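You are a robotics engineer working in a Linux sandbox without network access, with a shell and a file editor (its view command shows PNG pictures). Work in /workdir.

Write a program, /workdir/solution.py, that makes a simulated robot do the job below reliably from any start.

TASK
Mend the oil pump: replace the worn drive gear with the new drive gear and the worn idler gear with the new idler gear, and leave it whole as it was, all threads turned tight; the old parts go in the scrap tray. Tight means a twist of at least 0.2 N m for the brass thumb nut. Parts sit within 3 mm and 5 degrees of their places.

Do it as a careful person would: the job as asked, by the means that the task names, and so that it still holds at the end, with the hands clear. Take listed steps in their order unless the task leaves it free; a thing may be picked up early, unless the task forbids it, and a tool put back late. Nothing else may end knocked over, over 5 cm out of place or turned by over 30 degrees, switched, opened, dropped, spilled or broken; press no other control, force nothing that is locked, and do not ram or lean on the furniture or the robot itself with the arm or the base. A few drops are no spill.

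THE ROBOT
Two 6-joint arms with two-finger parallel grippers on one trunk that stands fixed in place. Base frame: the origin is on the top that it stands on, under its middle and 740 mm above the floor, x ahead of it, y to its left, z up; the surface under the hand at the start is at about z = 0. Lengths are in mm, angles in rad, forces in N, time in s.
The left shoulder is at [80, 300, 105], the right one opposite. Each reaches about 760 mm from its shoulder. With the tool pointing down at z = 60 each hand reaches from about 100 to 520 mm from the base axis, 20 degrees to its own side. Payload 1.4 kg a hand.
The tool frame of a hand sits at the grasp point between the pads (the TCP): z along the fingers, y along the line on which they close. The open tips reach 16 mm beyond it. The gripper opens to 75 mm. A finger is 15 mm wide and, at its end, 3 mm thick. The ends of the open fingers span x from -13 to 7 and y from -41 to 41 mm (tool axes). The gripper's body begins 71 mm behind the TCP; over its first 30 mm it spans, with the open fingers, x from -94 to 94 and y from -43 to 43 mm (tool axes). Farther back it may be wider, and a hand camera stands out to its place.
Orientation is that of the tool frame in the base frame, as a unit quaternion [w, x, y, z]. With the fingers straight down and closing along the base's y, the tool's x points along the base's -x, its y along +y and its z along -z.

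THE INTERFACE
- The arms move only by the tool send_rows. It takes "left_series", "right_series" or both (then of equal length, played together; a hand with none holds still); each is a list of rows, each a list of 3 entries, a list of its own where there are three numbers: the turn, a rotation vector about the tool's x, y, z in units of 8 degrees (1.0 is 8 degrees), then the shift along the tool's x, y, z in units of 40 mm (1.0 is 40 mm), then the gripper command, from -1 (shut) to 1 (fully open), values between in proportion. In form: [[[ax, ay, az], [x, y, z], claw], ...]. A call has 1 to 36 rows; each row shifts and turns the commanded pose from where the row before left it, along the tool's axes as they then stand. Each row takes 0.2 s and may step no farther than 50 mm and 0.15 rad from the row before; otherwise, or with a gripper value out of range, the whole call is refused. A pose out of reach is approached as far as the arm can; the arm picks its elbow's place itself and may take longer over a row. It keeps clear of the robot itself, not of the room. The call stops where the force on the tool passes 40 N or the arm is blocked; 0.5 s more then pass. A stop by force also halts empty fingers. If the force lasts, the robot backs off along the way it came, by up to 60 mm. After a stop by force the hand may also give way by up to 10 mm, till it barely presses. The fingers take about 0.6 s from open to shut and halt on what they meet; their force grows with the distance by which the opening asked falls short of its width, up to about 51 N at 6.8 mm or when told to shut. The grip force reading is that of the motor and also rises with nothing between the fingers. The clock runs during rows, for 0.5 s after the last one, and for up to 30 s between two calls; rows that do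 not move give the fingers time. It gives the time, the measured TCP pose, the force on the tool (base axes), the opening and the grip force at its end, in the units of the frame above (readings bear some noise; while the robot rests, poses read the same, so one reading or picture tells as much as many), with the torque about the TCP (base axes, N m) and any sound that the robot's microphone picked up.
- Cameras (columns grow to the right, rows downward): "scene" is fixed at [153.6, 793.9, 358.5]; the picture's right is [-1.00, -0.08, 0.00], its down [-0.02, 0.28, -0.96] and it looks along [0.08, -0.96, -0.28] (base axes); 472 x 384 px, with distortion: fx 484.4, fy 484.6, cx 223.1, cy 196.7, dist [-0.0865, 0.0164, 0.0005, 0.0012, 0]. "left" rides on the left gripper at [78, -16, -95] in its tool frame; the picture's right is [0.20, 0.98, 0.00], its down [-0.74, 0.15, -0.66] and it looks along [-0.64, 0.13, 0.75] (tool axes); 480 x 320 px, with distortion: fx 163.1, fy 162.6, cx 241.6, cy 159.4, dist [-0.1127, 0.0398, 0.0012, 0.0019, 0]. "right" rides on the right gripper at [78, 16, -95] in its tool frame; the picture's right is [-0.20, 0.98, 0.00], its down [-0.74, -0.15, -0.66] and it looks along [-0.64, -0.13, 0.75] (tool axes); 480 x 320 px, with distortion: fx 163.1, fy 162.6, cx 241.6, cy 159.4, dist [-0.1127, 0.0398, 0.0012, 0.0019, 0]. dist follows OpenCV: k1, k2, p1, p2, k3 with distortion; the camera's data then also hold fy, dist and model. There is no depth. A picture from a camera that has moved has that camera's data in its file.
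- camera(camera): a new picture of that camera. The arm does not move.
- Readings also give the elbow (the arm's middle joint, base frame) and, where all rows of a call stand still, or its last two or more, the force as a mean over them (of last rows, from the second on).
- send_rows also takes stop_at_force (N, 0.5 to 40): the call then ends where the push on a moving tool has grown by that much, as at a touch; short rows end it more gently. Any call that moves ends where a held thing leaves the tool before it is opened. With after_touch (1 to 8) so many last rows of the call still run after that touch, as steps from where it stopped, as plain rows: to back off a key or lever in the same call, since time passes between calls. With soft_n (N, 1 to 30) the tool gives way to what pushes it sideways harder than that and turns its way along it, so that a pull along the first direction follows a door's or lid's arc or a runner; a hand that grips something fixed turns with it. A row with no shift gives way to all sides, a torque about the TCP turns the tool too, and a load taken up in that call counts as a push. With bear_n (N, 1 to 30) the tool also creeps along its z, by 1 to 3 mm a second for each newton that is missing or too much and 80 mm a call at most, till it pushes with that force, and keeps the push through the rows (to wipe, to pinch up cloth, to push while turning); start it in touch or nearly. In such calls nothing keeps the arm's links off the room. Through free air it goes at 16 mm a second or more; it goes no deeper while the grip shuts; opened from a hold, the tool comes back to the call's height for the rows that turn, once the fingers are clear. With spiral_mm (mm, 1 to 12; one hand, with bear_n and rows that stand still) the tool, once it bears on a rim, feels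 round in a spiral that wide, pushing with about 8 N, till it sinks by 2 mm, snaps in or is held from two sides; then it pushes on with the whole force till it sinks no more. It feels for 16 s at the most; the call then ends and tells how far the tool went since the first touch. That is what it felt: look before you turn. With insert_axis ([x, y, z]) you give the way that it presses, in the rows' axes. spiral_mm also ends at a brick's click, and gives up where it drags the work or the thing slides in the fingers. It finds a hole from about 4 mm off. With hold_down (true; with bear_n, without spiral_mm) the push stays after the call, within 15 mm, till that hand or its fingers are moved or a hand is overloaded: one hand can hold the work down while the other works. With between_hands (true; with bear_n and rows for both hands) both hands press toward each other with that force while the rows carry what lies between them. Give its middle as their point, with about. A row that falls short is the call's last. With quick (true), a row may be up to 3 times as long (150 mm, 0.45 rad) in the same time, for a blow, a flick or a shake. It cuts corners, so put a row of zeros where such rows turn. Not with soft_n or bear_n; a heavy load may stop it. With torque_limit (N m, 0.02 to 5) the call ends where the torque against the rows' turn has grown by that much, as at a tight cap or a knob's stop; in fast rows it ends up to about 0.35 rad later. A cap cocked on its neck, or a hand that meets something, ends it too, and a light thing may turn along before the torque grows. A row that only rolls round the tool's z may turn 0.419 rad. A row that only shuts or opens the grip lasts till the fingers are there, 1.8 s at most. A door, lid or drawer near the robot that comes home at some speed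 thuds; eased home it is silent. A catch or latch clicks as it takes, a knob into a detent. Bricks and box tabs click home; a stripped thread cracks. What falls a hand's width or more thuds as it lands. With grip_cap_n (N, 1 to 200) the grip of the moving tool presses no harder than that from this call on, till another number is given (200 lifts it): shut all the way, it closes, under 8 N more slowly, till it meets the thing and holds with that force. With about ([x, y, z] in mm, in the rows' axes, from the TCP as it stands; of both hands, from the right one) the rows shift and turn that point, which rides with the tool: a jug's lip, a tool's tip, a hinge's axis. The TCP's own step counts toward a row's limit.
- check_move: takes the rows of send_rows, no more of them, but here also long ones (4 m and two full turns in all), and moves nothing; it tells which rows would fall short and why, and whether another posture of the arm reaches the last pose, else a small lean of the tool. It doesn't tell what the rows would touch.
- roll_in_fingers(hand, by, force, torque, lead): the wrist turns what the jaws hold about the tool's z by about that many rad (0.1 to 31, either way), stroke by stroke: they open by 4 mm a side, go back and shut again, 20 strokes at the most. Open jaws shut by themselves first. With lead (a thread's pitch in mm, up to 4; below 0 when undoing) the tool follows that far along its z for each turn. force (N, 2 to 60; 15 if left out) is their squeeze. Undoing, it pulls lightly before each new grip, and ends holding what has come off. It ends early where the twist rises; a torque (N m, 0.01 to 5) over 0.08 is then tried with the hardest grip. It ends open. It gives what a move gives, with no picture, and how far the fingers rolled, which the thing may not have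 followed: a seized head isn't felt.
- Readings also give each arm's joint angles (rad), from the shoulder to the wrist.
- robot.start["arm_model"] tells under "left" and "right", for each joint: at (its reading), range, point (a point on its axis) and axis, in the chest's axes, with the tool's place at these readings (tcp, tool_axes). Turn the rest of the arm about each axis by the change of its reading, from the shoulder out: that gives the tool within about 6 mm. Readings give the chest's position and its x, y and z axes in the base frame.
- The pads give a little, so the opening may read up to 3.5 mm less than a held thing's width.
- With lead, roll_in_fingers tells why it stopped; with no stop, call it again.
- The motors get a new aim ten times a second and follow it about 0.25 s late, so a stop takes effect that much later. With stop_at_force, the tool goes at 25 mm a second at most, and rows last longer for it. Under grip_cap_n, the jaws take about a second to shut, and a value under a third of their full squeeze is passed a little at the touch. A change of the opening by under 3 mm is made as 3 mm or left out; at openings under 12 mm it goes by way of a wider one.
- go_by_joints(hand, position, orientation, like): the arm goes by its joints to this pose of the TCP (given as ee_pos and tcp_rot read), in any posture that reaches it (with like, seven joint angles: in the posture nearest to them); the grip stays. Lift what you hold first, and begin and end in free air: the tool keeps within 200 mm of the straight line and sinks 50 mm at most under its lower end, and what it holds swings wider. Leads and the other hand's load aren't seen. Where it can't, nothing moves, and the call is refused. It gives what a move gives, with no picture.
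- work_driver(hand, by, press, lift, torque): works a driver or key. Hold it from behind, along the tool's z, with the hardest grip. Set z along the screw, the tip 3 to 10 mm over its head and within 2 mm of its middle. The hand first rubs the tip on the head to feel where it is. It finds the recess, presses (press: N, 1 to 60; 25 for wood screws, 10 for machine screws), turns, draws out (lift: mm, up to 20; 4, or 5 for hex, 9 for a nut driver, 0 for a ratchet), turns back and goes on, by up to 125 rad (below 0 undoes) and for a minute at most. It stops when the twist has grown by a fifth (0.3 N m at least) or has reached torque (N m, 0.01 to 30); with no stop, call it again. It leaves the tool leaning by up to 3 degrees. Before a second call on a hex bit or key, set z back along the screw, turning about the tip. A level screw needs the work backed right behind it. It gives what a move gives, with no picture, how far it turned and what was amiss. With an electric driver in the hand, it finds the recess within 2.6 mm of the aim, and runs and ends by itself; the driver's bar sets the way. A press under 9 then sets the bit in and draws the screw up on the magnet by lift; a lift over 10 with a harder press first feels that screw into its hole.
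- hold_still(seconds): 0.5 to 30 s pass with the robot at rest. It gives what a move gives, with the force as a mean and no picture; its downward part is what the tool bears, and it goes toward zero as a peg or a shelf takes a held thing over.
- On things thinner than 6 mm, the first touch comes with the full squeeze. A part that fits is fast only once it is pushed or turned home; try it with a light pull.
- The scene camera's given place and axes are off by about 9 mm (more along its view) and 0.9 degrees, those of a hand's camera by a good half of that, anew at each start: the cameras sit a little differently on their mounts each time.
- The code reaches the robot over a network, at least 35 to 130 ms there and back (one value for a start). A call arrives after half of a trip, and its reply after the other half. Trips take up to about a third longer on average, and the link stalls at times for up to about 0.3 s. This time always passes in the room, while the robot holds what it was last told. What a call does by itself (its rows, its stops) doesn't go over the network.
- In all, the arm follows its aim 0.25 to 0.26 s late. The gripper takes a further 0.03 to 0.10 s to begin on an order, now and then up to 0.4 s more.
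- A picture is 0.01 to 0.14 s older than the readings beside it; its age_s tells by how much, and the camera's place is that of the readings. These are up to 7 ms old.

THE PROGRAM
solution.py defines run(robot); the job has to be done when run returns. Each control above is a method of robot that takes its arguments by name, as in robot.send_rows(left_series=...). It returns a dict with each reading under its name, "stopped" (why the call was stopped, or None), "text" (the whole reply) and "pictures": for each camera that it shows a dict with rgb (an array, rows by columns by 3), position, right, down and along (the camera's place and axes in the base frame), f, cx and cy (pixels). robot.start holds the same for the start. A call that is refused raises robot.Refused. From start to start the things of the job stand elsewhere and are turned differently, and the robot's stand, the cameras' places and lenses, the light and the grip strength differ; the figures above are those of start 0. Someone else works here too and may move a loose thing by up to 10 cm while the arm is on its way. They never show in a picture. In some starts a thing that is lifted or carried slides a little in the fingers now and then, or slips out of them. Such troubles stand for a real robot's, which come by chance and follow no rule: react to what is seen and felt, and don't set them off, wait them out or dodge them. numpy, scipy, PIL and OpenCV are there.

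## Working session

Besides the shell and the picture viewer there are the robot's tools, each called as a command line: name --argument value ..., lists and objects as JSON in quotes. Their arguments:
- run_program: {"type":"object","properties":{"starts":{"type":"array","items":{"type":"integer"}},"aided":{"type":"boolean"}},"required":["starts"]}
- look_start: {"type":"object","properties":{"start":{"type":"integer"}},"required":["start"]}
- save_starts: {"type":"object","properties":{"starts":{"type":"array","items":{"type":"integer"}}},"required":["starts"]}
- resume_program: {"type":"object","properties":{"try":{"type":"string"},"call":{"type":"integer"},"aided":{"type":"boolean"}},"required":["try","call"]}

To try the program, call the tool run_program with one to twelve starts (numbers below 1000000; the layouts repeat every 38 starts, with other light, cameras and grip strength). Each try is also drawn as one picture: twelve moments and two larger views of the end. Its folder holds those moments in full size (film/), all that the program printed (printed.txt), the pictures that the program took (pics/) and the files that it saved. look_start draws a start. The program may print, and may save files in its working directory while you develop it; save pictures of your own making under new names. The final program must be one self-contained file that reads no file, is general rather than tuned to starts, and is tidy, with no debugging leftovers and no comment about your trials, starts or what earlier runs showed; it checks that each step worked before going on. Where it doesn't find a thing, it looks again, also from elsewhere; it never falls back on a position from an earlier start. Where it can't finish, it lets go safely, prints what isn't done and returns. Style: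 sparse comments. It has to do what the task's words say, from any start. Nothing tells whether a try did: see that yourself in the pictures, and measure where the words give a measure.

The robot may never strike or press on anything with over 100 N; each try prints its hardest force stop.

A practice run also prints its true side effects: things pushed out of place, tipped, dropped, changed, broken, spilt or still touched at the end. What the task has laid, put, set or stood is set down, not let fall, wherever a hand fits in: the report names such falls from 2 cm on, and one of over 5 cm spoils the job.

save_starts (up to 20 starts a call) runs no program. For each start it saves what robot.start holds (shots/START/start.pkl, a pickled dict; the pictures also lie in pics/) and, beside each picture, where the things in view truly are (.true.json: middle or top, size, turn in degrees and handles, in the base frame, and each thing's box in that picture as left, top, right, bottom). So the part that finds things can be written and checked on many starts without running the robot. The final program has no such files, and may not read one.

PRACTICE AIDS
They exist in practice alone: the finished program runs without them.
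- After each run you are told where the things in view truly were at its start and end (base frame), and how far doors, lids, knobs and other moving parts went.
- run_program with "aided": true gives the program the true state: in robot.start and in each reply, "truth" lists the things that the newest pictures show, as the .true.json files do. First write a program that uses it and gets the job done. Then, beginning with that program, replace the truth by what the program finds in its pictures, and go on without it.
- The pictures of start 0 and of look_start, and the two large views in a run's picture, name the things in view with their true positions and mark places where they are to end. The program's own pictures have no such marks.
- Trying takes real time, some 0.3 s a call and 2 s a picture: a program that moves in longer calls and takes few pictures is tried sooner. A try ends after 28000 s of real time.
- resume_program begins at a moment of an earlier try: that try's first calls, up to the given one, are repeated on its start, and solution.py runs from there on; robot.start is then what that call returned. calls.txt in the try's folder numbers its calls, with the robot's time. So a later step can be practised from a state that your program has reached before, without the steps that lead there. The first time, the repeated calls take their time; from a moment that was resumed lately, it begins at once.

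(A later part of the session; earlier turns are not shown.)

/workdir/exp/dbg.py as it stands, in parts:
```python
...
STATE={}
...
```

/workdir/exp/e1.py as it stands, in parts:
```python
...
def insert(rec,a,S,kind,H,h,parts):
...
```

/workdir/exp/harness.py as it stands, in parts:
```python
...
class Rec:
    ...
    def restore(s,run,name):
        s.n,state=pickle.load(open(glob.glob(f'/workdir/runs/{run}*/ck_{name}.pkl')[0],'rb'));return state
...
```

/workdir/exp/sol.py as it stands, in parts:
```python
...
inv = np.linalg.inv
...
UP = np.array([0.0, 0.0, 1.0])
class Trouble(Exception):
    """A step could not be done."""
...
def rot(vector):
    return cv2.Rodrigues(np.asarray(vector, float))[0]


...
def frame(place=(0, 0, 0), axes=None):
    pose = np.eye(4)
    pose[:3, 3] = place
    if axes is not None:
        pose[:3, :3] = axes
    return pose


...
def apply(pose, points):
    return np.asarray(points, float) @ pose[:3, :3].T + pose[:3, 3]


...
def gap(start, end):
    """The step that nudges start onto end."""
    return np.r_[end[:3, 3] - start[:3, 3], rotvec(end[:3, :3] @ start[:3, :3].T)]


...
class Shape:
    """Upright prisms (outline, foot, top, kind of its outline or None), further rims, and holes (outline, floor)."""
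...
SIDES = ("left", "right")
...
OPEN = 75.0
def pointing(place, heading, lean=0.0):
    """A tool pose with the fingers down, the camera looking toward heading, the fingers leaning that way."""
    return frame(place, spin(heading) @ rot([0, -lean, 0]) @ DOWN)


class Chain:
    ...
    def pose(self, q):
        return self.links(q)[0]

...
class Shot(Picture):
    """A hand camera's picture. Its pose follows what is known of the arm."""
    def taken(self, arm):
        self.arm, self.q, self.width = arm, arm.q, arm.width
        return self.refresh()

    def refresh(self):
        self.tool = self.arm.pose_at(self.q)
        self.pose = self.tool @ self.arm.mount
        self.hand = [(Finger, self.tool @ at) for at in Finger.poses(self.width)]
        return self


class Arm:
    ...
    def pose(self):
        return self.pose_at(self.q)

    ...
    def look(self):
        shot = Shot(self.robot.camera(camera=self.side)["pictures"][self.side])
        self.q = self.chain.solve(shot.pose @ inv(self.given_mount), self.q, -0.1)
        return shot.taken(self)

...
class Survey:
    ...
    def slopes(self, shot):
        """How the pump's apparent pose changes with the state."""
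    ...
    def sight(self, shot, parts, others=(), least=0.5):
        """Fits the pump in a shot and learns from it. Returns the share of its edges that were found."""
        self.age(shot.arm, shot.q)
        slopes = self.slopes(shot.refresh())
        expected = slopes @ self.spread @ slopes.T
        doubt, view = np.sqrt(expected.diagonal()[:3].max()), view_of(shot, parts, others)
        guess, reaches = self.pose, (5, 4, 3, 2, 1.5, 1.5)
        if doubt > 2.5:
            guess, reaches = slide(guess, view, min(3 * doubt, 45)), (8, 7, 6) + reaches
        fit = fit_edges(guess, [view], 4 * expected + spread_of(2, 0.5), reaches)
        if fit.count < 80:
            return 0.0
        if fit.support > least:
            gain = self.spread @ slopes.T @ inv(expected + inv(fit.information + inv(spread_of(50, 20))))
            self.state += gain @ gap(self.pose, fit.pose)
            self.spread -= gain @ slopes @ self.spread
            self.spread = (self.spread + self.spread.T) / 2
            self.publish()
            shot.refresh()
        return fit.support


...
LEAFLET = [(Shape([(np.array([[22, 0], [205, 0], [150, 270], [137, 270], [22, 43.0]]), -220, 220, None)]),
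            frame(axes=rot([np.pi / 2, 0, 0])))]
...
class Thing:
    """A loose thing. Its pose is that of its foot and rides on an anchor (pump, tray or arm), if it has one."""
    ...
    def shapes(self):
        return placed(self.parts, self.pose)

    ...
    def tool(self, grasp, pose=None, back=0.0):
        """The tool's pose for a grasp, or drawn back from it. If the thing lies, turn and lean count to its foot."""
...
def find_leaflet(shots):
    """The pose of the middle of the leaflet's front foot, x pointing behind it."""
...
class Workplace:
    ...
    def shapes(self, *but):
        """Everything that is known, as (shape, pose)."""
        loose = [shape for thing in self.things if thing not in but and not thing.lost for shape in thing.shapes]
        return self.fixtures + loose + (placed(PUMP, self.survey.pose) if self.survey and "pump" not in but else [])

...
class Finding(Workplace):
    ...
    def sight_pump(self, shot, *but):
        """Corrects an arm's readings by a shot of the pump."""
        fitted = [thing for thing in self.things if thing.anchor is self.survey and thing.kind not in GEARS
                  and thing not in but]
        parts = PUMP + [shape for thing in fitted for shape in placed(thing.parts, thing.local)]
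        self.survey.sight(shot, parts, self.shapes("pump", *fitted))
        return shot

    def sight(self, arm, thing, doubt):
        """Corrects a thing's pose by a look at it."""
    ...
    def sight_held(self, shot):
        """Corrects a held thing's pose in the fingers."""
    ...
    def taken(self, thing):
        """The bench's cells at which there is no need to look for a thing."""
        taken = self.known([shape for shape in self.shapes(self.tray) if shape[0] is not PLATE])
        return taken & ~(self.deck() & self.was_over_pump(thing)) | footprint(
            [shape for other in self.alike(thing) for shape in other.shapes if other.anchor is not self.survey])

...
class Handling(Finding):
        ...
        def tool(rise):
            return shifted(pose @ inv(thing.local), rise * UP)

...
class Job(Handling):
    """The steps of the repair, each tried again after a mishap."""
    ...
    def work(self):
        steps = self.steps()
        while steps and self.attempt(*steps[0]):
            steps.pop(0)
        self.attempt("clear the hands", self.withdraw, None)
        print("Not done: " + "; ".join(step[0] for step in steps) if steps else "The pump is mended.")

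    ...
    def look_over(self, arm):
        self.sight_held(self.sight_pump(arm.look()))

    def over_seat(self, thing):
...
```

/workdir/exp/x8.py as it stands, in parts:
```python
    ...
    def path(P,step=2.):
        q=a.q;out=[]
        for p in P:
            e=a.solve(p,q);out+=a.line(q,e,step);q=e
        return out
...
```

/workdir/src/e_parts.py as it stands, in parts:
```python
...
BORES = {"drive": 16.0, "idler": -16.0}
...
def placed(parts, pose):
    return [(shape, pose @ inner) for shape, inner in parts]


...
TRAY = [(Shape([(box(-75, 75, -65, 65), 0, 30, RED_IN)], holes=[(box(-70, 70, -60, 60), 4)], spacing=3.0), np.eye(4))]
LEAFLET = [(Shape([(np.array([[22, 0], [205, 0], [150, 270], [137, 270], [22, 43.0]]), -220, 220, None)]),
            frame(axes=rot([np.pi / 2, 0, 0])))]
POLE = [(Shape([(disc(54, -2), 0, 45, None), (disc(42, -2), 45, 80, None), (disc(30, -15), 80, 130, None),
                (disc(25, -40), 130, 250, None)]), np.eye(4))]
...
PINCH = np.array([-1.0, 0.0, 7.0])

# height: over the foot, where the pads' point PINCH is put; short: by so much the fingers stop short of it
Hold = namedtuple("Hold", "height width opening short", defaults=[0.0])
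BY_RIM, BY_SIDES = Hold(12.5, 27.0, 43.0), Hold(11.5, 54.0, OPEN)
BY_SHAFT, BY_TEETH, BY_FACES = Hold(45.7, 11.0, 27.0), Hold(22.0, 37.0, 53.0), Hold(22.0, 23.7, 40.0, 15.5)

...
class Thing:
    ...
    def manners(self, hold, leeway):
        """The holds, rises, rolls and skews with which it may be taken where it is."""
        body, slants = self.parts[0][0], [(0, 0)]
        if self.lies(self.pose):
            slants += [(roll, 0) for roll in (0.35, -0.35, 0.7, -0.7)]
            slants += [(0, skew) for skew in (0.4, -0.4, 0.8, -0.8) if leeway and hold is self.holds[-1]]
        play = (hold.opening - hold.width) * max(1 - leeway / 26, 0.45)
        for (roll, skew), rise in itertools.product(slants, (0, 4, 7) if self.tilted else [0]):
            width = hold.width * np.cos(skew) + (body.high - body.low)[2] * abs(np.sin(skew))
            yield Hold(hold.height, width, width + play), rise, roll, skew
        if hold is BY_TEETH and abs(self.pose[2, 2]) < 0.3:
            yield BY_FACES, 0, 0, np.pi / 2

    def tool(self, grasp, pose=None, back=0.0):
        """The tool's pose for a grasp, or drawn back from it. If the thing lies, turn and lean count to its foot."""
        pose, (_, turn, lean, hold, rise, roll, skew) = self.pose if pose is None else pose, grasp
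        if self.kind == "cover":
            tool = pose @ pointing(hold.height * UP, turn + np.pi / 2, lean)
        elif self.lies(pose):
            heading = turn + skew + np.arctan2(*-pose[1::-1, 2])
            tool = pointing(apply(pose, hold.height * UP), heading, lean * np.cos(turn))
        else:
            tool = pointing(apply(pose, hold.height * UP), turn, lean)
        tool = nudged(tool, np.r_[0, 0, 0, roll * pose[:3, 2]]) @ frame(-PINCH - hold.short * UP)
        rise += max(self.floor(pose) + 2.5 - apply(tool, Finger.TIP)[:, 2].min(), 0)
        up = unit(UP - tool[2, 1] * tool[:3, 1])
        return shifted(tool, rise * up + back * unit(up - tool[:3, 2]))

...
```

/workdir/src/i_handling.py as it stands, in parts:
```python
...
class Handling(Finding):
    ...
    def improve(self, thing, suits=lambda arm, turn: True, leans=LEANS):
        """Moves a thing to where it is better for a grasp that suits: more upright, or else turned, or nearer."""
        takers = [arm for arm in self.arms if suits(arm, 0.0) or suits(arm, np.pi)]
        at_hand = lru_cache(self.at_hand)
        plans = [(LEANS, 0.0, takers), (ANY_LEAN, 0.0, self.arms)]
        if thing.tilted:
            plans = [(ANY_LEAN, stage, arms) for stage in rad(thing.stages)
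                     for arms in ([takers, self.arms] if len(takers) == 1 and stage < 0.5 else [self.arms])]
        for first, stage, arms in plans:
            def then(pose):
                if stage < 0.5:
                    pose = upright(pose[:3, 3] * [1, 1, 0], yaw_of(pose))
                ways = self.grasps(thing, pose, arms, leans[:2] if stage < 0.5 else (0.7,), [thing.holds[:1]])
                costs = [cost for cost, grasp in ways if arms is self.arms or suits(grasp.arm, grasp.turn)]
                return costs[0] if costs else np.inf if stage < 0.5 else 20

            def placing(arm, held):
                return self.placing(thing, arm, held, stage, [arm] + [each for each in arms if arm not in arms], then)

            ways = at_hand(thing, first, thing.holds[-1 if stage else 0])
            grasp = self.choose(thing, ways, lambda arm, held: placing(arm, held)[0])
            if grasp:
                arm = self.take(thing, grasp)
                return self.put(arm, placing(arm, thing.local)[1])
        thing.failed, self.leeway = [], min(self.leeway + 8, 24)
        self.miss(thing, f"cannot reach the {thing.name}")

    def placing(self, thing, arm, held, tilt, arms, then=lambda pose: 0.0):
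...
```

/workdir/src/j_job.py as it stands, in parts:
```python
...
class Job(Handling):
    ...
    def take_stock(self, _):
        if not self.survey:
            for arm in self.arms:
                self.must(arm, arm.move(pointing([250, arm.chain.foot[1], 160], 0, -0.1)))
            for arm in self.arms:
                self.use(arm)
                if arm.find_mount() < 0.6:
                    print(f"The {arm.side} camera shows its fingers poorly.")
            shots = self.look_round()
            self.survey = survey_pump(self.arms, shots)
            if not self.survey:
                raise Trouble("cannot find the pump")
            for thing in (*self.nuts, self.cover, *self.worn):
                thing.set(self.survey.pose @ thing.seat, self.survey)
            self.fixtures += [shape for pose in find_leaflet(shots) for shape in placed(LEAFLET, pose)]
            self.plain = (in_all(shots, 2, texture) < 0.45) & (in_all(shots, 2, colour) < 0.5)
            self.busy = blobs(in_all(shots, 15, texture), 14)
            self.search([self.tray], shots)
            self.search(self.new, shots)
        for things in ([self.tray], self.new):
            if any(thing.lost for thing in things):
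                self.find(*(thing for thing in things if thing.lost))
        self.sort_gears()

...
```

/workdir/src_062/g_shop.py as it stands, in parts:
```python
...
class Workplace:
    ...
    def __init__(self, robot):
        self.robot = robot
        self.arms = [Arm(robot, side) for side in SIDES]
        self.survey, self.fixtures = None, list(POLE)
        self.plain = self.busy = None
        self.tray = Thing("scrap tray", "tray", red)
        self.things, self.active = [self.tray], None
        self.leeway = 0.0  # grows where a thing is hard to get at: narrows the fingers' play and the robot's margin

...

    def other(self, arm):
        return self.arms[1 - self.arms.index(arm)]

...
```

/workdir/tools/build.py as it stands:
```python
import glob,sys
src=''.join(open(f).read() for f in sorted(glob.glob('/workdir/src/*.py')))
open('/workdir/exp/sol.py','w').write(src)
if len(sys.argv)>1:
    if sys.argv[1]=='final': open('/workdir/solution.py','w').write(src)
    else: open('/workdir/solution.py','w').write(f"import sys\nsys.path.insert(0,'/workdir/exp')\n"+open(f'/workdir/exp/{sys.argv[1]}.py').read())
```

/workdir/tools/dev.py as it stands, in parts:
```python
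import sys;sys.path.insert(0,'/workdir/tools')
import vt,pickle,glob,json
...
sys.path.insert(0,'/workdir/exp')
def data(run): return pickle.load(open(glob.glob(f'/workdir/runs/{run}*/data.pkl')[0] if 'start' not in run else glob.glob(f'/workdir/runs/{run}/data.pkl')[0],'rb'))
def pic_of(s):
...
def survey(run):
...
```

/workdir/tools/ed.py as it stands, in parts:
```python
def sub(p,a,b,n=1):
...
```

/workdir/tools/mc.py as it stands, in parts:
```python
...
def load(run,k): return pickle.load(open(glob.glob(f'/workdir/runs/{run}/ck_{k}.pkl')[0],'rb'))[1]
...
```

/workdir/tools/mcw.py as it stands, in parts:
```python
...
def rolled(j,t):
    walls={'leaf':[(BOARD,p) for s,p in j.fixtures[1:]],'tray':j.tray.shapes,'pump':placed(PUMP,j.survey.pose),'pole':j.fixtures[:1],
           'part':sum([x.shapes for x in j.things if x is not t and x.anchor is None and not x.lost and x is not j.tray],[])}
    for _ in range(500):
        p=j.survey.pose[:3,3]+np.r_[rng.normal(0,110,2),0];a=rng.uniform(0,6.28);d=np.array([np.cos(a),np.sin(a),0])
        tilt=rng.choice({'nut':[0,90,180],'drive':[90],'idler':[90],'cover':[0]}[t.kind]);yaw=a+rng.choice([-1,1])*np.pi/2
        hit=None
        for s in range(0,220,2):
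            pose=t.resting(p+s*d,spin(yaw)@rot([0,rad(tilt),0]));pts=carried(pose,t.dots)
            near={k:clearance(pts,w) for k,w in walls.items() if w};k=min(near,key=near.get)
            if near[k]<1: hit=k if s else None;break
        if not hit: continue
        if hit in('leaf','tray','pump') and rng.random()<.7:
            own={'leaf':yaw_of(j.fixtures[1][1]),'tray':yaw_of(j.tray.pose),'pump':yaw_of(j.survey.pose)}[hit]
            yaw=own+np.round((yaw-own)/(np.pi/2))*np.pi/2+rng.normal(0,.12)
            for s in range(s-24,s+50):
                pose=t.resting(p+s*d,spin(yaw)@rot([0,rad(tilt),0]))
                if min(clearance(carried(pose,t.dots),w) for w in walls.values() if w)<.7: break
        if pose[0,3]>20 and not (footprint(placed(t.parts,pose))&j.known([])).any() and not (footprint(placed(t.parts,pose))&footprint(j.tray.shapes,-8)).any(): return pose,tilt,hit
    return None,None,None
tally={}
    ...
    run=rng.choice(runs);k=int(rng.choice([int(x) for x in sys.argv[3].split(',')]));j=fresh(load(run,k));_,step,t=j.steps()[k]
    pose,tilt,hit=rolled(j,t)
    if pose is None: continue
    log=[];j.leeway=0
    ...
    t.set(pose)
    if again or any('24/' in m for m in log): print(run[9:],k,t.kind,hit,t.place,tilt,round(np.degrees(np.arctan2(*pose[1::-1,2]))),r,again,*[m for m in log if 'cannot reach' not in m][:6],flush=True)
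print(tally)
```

```bash
cd /workdir && python3 - <<'E'
import sys;sys.path.insert(0,'/workdir/tools')
from ed import *
sub('src/d_arm.py','''            shot.refresh()
        return fit.support
''','''            shot.refresh()
        return fit.support

    def seek(self, shot, parts, others):
        """As sight, but if the pump is not where it should be, doubts the arm's errors and looks farther off."""
        support = self.sight(shot, parts, others)
        if 0 < support <= 0.5:
            spread, joints = self.spread.copy(), np.arange(6) + self.first[shot.arm]
            self.spread[joints, joints] += 0.015 ** 2
            wider = self.sight(shot, parts, others, 0.6)
            if wider > 0.6:
                return wider
            self.spread = spread
        return support
''')
sub('src/h_finding.py','''        self.survey.sight(shot, parts, self.shapes("pump", *fitted))
        return shot
''','''        shot.support = self.survey.seek(shot, parts, self.shapes("pump", *fitted))
        return shot
''')
sub('src/j_job.py','''        self.sight_held(self.sight_pump(arm.look()))
''','''        shot = self.sight_pump(arm.look())
        self.sight_held(shot)
        if shot.support < 0.3:
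            raise Trouble(f"the {arm.side} camera cannot make out the pump")
''')
E
python3 tools/build.py && cat > /tmp/seek.py <<'E'
import sys;sys.path.insert(0,'/workdir/exp')
import sol,harness,pickle,glob,json,re
from sol import *
np.set_printoptions(precision=1,suppress=True,linewidth=190)
run='069_start1066';j=pickle.load(open(f'/workdir/runs/{run}/ck_6.pkl','rb'))[1];d=pickle.load(open(f'/workdir/runs/{run}/data.pkl','rb'))
for k in range(67,73):
    s=d['shots'][k];a=j.arms[SIDES.index(s['side'])];a.q,a.width=s['q'],s['width']
    shot=Shot(dict(s['raw'],rgb=s['rgb'])).taken(a);b=shot.tool.copy();sl=j.survey.slopes(shot)
    doubt=np.sqrt((sl@j.survey.spread@sl.T).diagonal()[:3].max());j.sight_pump(shot)
    print(k,f'doubt {doubt:.1f} support {shot.support:.2f}',gap(b,shot.tool)[:3],'from logged',(shot.tool-s['tool'])[:3,3])
print('pump',j.survey.pose[:3,3])
out=[]
for f in sorted(glob.glob('/workdir/runs/0[46]*/ck_1.pkl')):
    st=f.split('start')[1].split('/')[0];T=[t for g in glob.glob(f'/workdir/shots/{st}/pics/*.true.json') for t in (lambda x:x if isinstance(x,list) else x.get('things',[]))(json.load(open(g))) if 'leaflet' in t['name']]
    try: j=pickle.load(open(f,'rb'))[1]
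    except Exception: continue
    if T and len(j.fixtures)>1:
        p=j.fixtures[1][1]@inv(LEAFLET[0][1]);c=T[0].get('centre') or T[0].get('middle');out.append(apply(inv(p),np.array(c,float))[0])
print(np.sort(out))
E
python3 /tmp/seek.py 2>&1 | tail -12
```

```text
Traceback (most recent call last):
  File "/tmp/seek.py", line 8, in <module>
    shot=Shot(dict(s['raw'],rgb=s['rgb'])).taken(a);b=shot.tool.copy();sl=j.survey.slopes(shot)
         ~~~~^^^^^^^^^^^^^^^^^^^^^^^^^^^^^
  File "/workdir/exp/sol.py", line 131, in __init__
    u, _, v = np.linalg.svd(np.array([raw["right"], raw["down"], raw["along"]]).T)
                                      ~~~^^^^^^^^^
KeyError: 'right'
```

```bash
cd /workdir && sed -i "s/Shot(dict(s\['raw'\],rgb=s\['rgb'\])).taken/Shot(dict(s['raw'],rgb=s['rgb']),s['pose']).taken/" /tmp/seek.py && python3 /tmp/seek.py 2>&1 | tail -12; head -c 400 shots/1072/pics/000_scene.true.json
```

```text
67 doubt 2.2 support 0.80 [-9.6  6.9 -6.1] from logged [-9.6  6.9 -6.1]
68 doubt 0.5 support 0.77 [-0.2 -0.7  0.3] from logged [-9.8  6.8 -5.4]
69 doubt 0.6 support 0.76 [ 0.5 -2.   1.6] from logged [-9.7  5.9 -5.1]
70 doubt 0.4 support 0.77 [1.2 0.2 0.3] from logged [-8.4  6.  -4.9]
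71 doubt 0.3 support 0.74 [-0.6 -0.1  0.3] from logged [-9.2  5.8 -4.7]
72 doubt 0.3 support 0.75 [0.8 0.2 0.1] from logged [-8.2  6.2 -4.7]
pump [ 175.4 -139.3    0. ]
[ 97.  100.9 102.  102.2 103.  104.  104.7 106.  106.  106.  106.2 106.2 110.9 112.4 114.  118.  120.  121.1 123.  123.  123.  123.5]
{"time_s": 0.0, "things": [{"name": "new drive gear", "centre": [318.0, 149.0, 39.0], "size": [38.0, 36.0, 68.0], "yaw": 36.0, "tilt": 0, "foot_top_z": [5.0, 73.0], "box": [254, 146, 268, 170]}, {"name": "new idler gear", "centre": [305.0, -190.0, 33.0], "size": [38.0, 36.0, 49.0], "yaw": -163.0, "tilt": 0, "foot_top_z": [8.0, 57.0], "box": [259, 204, 277, 227]}, {"name": "pump cover", "centre": [
```

```bash
cd /workdir && grep -n "fixtures\|LEAFLET" src/*.py | cut -c1-150 && python3 - <<'E'
import sys;sys.path.insert(0,'/workdir/tools')
from ed import *
sub('src/e_parts.py','''LEAFLET = [(Shape([(np.array([[22, 0], [205, 0], [150, 270], [137, 270], [22, 43.0]]), -220, 220, None)]),
            frame(axes=rot([np.pi / 2, 0, 0])))]
''','''LEAFLET_SLOPE = 137 / 270
WHOLE_LEAFLET, LEAFLET = (  # the second leaves out the front foot, which is hard to make out
    [(Shape([(np.array([[x, 0], [205, 0], [150, 270], [137, 270], [x, x / LEAFLET_SLOPE]]), -220, 220, None)]),
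      frame(axes=rot([np.pi / 2, 0, 0])))] for x in (1, 22))
''')
sub('src/e_parts.py','''# height: over the foot, where the pads' point PINCH is put; short: by so much the fingers stop short of it
Hold = namedtuple("Hold", "height width opening short", defaults=[0.0])
BY_RIM, BY_SIDES = Hold(12.5, 27.0, 43.0), Hold(11.5, 54.0, OPEN)
''','''# height: over the foot, where the pads' point PINCH is put; short, along: the fingers stop short of it, or beside it
Hold = namedtuple("Hold", "height width opening short along", defaults=(0.0, 0.0))
BY_RIM, BY_SIDES, BY_BOSS = Hold(12.5, 27.0, 43.0), Hold(11.5, 54.0, OPEN), Hold(19.0, 24.8, 41.0, 0.0, BORES["idler"])
''')
sub('src/e_parts.py','''            yield BY_FACES, 0, 0, np.pi / 2
''','''            yield BY_FACES, 0, 0, np.pi / 2
        if hold is BY_SIDES and leeway:
            yield BY_BOSS, 0, 0, 0
''')
sub('src/e_parts.py','pose @ pointing(hold.height * UP, turn + np.pi / 2, lean)','pose @ pointing([0, hold.along, hold.height], turn + np.pi / 2, lean)')
sub('src/g_shop.py','''        self.survey, self.fixtures = None, list(POLE)
''','''        self.survey, self.leaflet, self.fixtures = None, [], POLE
''')
sub('src/g_shop.py','''    def other(self, arm):''','''    def set_leaflet_back(self, thing):
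        """Where a thing seems to lie within the leaflet's foot, the leaflet must stand farther back."""
        for pose in self.leaflet:
            x, y, z = apply(inv(pose) @ thing.pose, thing.cloud).T
            back = (x - LEAFLET_SLOPE * z)[np.abs(y) < 212].max(initial=0)
            if 0 < back < 35:
                self.fixtures = POLE + placed(WHOLE_LEAFLET, pose @ frame([back, 0, 0]))

    def other(self, arm):''')
sub('src/j_job.py','''            self.fixtures += [shape for pose in find_leaflet(shots) for shape in placed(LEAFLET, pose)]
''','''            self.leaflet = find_leaflet(shots)
            self.fixtures = POLE + [shape for pose in self.leaflet for shape in placed(LEAFLET, pose)]
''')
sub('src/i_handling.py','''        thing.failed, self.leeway = [], min(self.leeway + 8, 24)
''','''        thing.failed, self.leeway = [], min(self.leeway + 8, 24)
        self.set_leaflet_back(thing)
''')
sub('tools/mcw.py',"    pose,tilt,hit=rolled(j,t)\n","    j.leaflet=[p@inv(LEAFLET[0][1]) for s,p in j.fixtures[1:]];pose,tilt,hit=rolled(j,t)\n")
sub('tools/mcw.py',"        if not hit: continue\n","        if not hit or hit not in sys.argv[4]: continue\n")
sub('tools/mcw.py',"    if again or any('24/' in m for m in log): print(","    if not r: print(")
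sub('tools/mcw.py',"print(tally)","print({k:np.bincount(v,minlength=5).tolist() for k,v in tally.items()})")
E
python3 tools/build.py && cd tools && (timeout 570 python3 mcw.py 3 30 4,6,9,9,8 leaf > /tmp/w1.txt 2>&1 & timeout 570 python3 mcw.py 4 30 8 pump,tray,pole,part > /tmp/w2.txt 2>&1; wait); cat /tmp/w1.txt /tmp/w2.txt | cut -c1-220 | tail -24
```

```text
src/e_parts.py:56:LEAFLET = [(Shape([(np.array([[22, 0], [205, 0], [150, 270], [137, 270], [22, 43.0]]), -220, 220, None)]),
src/g_shop.py:16:        self.survey, self.fixtures = None, list(POLE)
src/g_shop.py:28:        return self.fixtures + loose + (placed(PUMP, self.survey.pose) if self.survey and "pump" not in but else [])
src/h_finding.py:114:        rank, finds = score * (1 - 0.5 * footprint(self.fixtures, 28)), []
src/j_job.py:100:            self.fixtures += [shape for pose in find_leaflet(shots) for shape in placed(LEAFLET, pose)]
{('drive', 'leaf'): [15, 0, 0, 0, 0], ('nut', 'leaf'): [5, 3, 3, 0, 0], ('cover', 'leaf'): [2, 2, 0, 0, 0]}
74 8 cover pump [100.1 -12.7  10. ] 0 0 False 3
83 8 cover tray [ 164.3 -238.4   10. ] 0 0 False 3
{('cover', 'tray'): [1, 1, 0, 0, 1], ('cover', 'pump'): [12, 10, 0, 0, 1], ('cover', 'pole'): [2, 0, 0, 0, 0], ('cover', 'part'): [2, 0, 0, 0, 0]}
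```

```bash
cd /workdir && grep -n "STEP" runs/069_start1062/log.txt | cut -c1-60; grep -n "def restore" -A14 exp/harness.py; cat > exp/y_boss.py <<'E'
from dbg import *
om=Thing.manners
def manners(t,hold,leeway):
    if t.kind=='cover': return [(BY_BOSS,0,0,0)]
    return om(t,hold,leeway)
Thing.manners=manners
@guarded
def run(rec):
    j=rec.restore('069_start1062',8);j.leaflet=[];STATE['job']=j;STATE['k']=7
    steps=[('move the cover',j.improve,j.cover),j.steps()[8]];j.steps=lambda:steps
    Job.__getstate__=lambda s:{k:v for k,v in s.__dict__.items() if k!='steps'}
    j.work()
E
python3 tools/build.py y_boss; python3 - <<'E'
import sys;sys.path.insert(0,'/workdir/exp')
import sol,harness,pickle
print(pickle.load(open('/workdir/runs/069_start1062/ck_8.pkl','rb'))[0])
E
```

```text
1:[0 0] STEP find the pump, the tray and the new gears
6:[65 138] STEP unscrew a thumb nut
33:[122 256] STEP unscrew a thumb nut
60:[181 383] STEP take the cover off
71:[200 410] STEP scrap the worn drive gear
83:[222 444] STEP scrap the worn idler gear
95:[243 482] STEP fit the new drive gear
116:[274 530] STEP fit the new idler gear
137:[308 580] STEP put the cover on
154:[351 634] STEP screw a thumb nut tight
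187:[431 790] STEP screw a thumb nut tight
223:[520 975] STEP see that the pump is whole
230:[529 990] STEP clear the hands
28:    def restore(s,run,name):
29-        s.n,state=pickle.load(open(glob.glob(f'/workdir/runs/{run}*/ck_{name}.pkl')[0],'rb'));return state
30-    def save(s): pickle.dump(dict(log=s.log,shots=s.shots),open('data.pkl','wb'))
31-def guarded(f):
32-    def run(robot):
33-        rec=Rec(robot)
34-        try: f(rec)
35-        except Exception: print(traceback.format_exc())
36-        finally: rec.save()
37-    return run
38-def show(tag,a,goal=None):
39-    from sol import gap
40-    r=a.reply;h=a.side
41-    print(f"[{REC.n} {r['time_s']}] {tag} {h[0]}",a.pose[:3,3],'' if goal is None else gap(goal,a.pose)*DEG,'F',r[h+'_force'],r[h+'_torque'],'w',r[h+'_width'],r[h+'_grip_force'],r['stopped'] or '')
42-def extra(r):
308
```

resume_program --try "069_start1062" --call 308 --aided true

```text
start 1062: the program ran to its end; ended at 801 s after 149 calls; force stops 0; side effects: none; picture: runs/070_start1062/film.png
truly, at the start (base frame, mm): new drive gear middle [330.0, 86.0, 34.0], turned -150.0 degrees; new idler gear middle [433.0, 229.0, 25.0], turned -177.0 degrees; pump cover middle [220.0, -50.0, 79.0], turned -90.0 degrees; brass thumb nut middle [220.0, 12.0, 95.0], turned -90.0 degrees; brass thumb nut middle [220.0, -112.0, 95.0], turned -90.0 degrees; worn drive gear middle [220.0, -34.0, 69.0], turned -90.0 degrees; scrap tray top [221.0, -382.0, 4.0], turned -104.0 degrees; scrap tray middle [221.0, -382.0, 15.0], turned -104.0 degrees; leaflet middle [450.0, -173.0, 133.0], turned -91.0 degrees; exhaust valve box middle [-40.0, -450.0, 14.0], turned -96.0 degrees
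truly, at the end (base frame, mm): new drive gear middle [220.0, -34.0, 69.0], turned 90.0 degrees; pump cover middle [220.0, -50.0, 79.0], turned -90.0 degrees; brass thumb nut middle [161.0, 105.0, 8.0], turned 176.0 degrees; brass thumb nut middle [273.0, -211.0, 8.0], turned -101.0 degrees; worn drive gear middle [198.0, -409.0, 38.0], turned 118.0 degrees; worn idler gear middle [243.0, -360.0, 29.0], turned 135.0 degrees; scrap tray top [221.0, -382.0, 4.0], turned -104.0 degrees; scrap tray middle [221.0, -382.0, 15.0], turned -104.0 degrees; exhaust valve box middle [-40.0, -450.0, 14.0], turned -96.0 degrees; leaflet middle [450.0, -173.0, 133.0], turned -91.0 degrees
The pump is mended.
```

```bash
cd /workdir && python3 tools/build.py final && python3 -m py_compile solution.py && wc solution.py && cp solution.py exp/final_071.py && awk 'length>120' solution.py | wc -l && grep -n "#" solution.py | head -80; grep -n -i "truth\|open(\|pickle\|imwrite\|debug\|trial" solution.py | head
```

```text
  2384  13788 114695 solution.py
0
33:# ---------------------------------------------------------------- poses
114:# ---------------------------------------------------------------- pictures and edge fitting
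259:# information: on the pose, as of nudged; support: the share that was found of the count of edge points
336:# ---------------------------------------------------------------- shapes
525:# ---------------------------------------------------------------- arms
892:# ---------------------------------------------------------------- the pump's parts
946:WHOLE_LEAFLET, LEAFLET = (  # the second leaves out the front foot, which is hard to make out
955:# height: over the foot, where the pads' point PINCH is put; short, along: the fingers stop short of it, or beside it
960:# rise: by so much the grip is shallower; roll, skew: about the axis of a thing that lies on its side, and across it
963:# like: the least likeness at which it counts as seen; tilts: those at which it is looked for, first and then;
964:# stages: tilts at which it is set down on its way to upright; perches: where it can stand in the pump (y, z)
1083:# ---------------------------------------------------------------- finding things on the bench
1303:SHAFT_SIGN = {"drive": 0.5, "idler": 0.2}  # as much as the shaft of a lying gear shows in three shots
1316:            signs[:, j] = likeness(at, view) * (1 - 0.1 * at[2, 2])  # brass on brass shows poorly
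1355:# ---------------------------------------------------------------- the workplace, and moving about in it
1358:# ways across: the reach that the hand is drawn in to (None: by way of home), and whether it is set straight
1372:        self.leeway = 0.0  # grows where a thing is hard to get at: narrows the fingers' play and the robot's margin
1594:# ---------------------------------------------------------------- keeping track of things
1772:# ---------------------------------------------------------------- taking and putting
1995:# ---------------------------------------------------------------- the job
2039:            except Exception as trouble:  # also a refused call, or a fit that breaks down
2124:    # ------------------------------------------------------------ nuts
2200:        for nearer in (1.0, 2.8, -0.8, 1.0, -2.8):  # a picture tells poorly how far the nut is from the camera
2220:        if nut.anchor is self.survey and self.over_seat(nut)[2, 3] < -3.5:  # only upside down does its rim sit so low
2232:            self.regrip(arm, nut, low, high, TURNING.width - 4.5)  # so light that the pads slip once the nut is down
2255:    # ------------------------------------------------------------ cover and gears
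2376:            if self.over_seat(cover)[2, 3] < 8:  # the fingertips may reach the housing first
```

```bash
cd /workdir && diff <(cat exp/final_062.py) solution.py | head -400
```

```text
878a879,890
>     def seek(self, shot, parts, others):
>         """As sight, but if the pump is not where it should be, doubts the arm's errors and looks farther off."""
>         support = self.sight(shot, parts, others)
>         if 0 < support <= 0.5:
>             spread, joints = self.spread.copy(), np.arange(6) + self.first[shot.arm]
>             self.spread[joints, joints] += 0.015 ** 2
>             wider = self.sight(shot, parts, others, 0.6)
>             if wider > 0.6:
>                 return wider
>             self.spread = spread
>         return support
> 
933,934c945,948
< LEAFLET = [(Shape([(np.array([[22, 0], [205, 0], [150, 270], [137, 270], [22, 43.0]]), -220, 220, None)]),
<             frame(axes=rot([np.pi / 2, 0, 0])))]
---
> LEAFLET_SLOPE = 137 / 270
> WHOLE_LEAFLET, LEAFLET = (  # the second leaves out the front foot, which is hard to make out
>     [(Shape([(np.array([[x, 0], [205, 0], [150, 270], [137, 270], [x, x / LEAFLET_SLOPE]]), -220, 220, None)]),
>       frame(axes=rot([np.pi / 2, 0, 0])))] for x in (1, 22))
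941,944c955,958
< # height: over the foot, where the pads' point PINCH is put
< Hold = namedtuple("Hold", "height width opening")
< BY_RIM, BY_SIDES = Hold(12.5, 27.0, 43.0), Hold(11.5, 54.0, OPEN)
< BY_SHAFT, BY_TEETH = Hold(45.7, 11.0, 27.0), Hold(22.0, 37.0, 53.0)
---
> # height: over the foot, where the pads' point PINCH is put; short, along: the fingers stop short of it, or beside it
> Hold = namedtuple("Hold", "height width opening short along", defaults=(0.0, 0.0))
> BY_RIM, BY_SIDES, BY_BOSS = Hold(12.5, 27.0, 43.0), Hold(11.5, 54.0, OPEN), Hold(19.0, 24.8, 41.0, 0.0, BORES["idler"])
> BY_SHAFT, BY_TEETH, BY_FACES = Hold(45.7, 11.0, 27.0), Hold(22.0, 37.0, 53.0), Hold(22.0, 23.7, 40.0, 15.5)
1040a1055,1058
>         if hold is BY_TEETH and abs(self.pose[2, 2]) < 0.3:
>             yield BY_FACES, 0, 0, np.pi / 2
>         if hold is BY_SIDES and leeway:
>             yield BY_BOSS, 0, 0, 0
1046c1064
<             tool = pose @ pointing(hold.height * UP, turn + np.pi / 2, lean)
---
>             tool = pose @ pointing([0, hold.along, hold.height], turn + np.pi / 2, lean)
1052c1070
<         tool = nudged(tool, np.r_[0, 0, 0, roll * pose[:3, 2]]) @ frame(-PINCH)
---
>         tool = nudged(tool, np.r_[0, 0, 0, roll * pose[:3, 2]]) @ frame(-PINCH - hold.short * UP)
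1350c1368
<         self.survey, self.fixtures = None, list(POLE)
---
>         self.survey, self.leaflet, self.fixtures = None, [], POLE
1363a1382,1389
>     def set_leaflet_back(self, thing):
>         """Where a thing seems to lie within the leaflet's foot, the leaflet must stand farther back."""
>         for pose in self.leaflet:
>             x, y, z = apply(inv(pose) @ thing.pose, thing.cloud).T
>             back = (x - LEAFLET_SLOPE * z)[np.abs(y) < 212].max(initial=0)
>             if 0 < back < 35:
>                 self.fixtures = POLE + placed(WHOLE_LEAFLET, pose @ frame([back, 0, 0]))
> 
1581c1607
<         self.survey.sight(shot, parts, self.shapes("pump", *fitted))
---
>         shot.support = self.survey.seek(shot, parts, self.shapes("pump", *fitted))
1757a1784,1790
> def pinched(held, hold):
>     """A thing's pose in the tool once the pads have centred it and, if it was only a little off, set it straight."""
>     point, axis = apply(held, hold.height * UP), held[:3, 2]
>     off = (axis[1] - np.clip(axis[1], -0.02, 0.02)) * (abs(axis[1]) < 0.2)
>     return frame(point * [1, 0, 1], rot(np.cross(axis, [0, -off, 0]))) @ frame(-point) @ held
> 
> 
1837,1839c1870,1871
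<         arm.origin, anchor, held = arm.pose, thing.anchor, inv(arm.pose) @ thing.pose
<         held[1, 3] -= apply(held, thing.hold.height * UP)[1]
<         thing.set(arm.pose @ held, arm)
---
>         arm.origin, anchor = arm.pose, thing.anchor
>         thing.set(arm.pose @ pinched(inv(arm.pose) @ thing.pose, thing.hold), arm)
1897a1930
>         self.set_leaflet_back(thing)
2059c2092,2093
<             self.fixtures += [shape for pose in find_leaflet(shots) for shape in placed(LEAFLET, pose)]
---
>             self.leaflet = find_leaflet(shots)
>             self.fixtures = POLE + [shape for pose in self.leaflet for shape in placed(LEAFLET, pose)]
2154a2189,2191
>         def held():
>             return shifted(nut.local, [nearer, 0, 0])
> 
2157c2194
<             return upright(apply(self.survey.pose, [0, nut.seat[1, 3], z]) + shift, yaw) @ inv(nut.local)
---
>             return upright(apply(self.survey.pose, [0, nut.seat[1, 3], z]) + shift, yaw) @ inv(held())
2158a2196
>         nearer = 0.0
2162c2200
<         for _ in range(4):
---
>         for nearer in (1.0, 2.8, -0.8, 1.0, -2.8):  # a picture tells poorly how far the nut is from the camera
2165c2203
<             shift = arm.settle(tool(100), 0.7, nut.local[:3, 3])
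---
>             shift = arm.settle(tool(100), 0.7, held()[:3, 3])
2220c2258,2261
<         self.sight_held(self.sight_pump(arm.look()))
---
>         shot = self.sight_pump(arm.look())
>         self.sight_held(shot)
>         if shot.support < 0.3:
>             raise Trouble(f"the {arm.side} camera cannot make out the pump")
```

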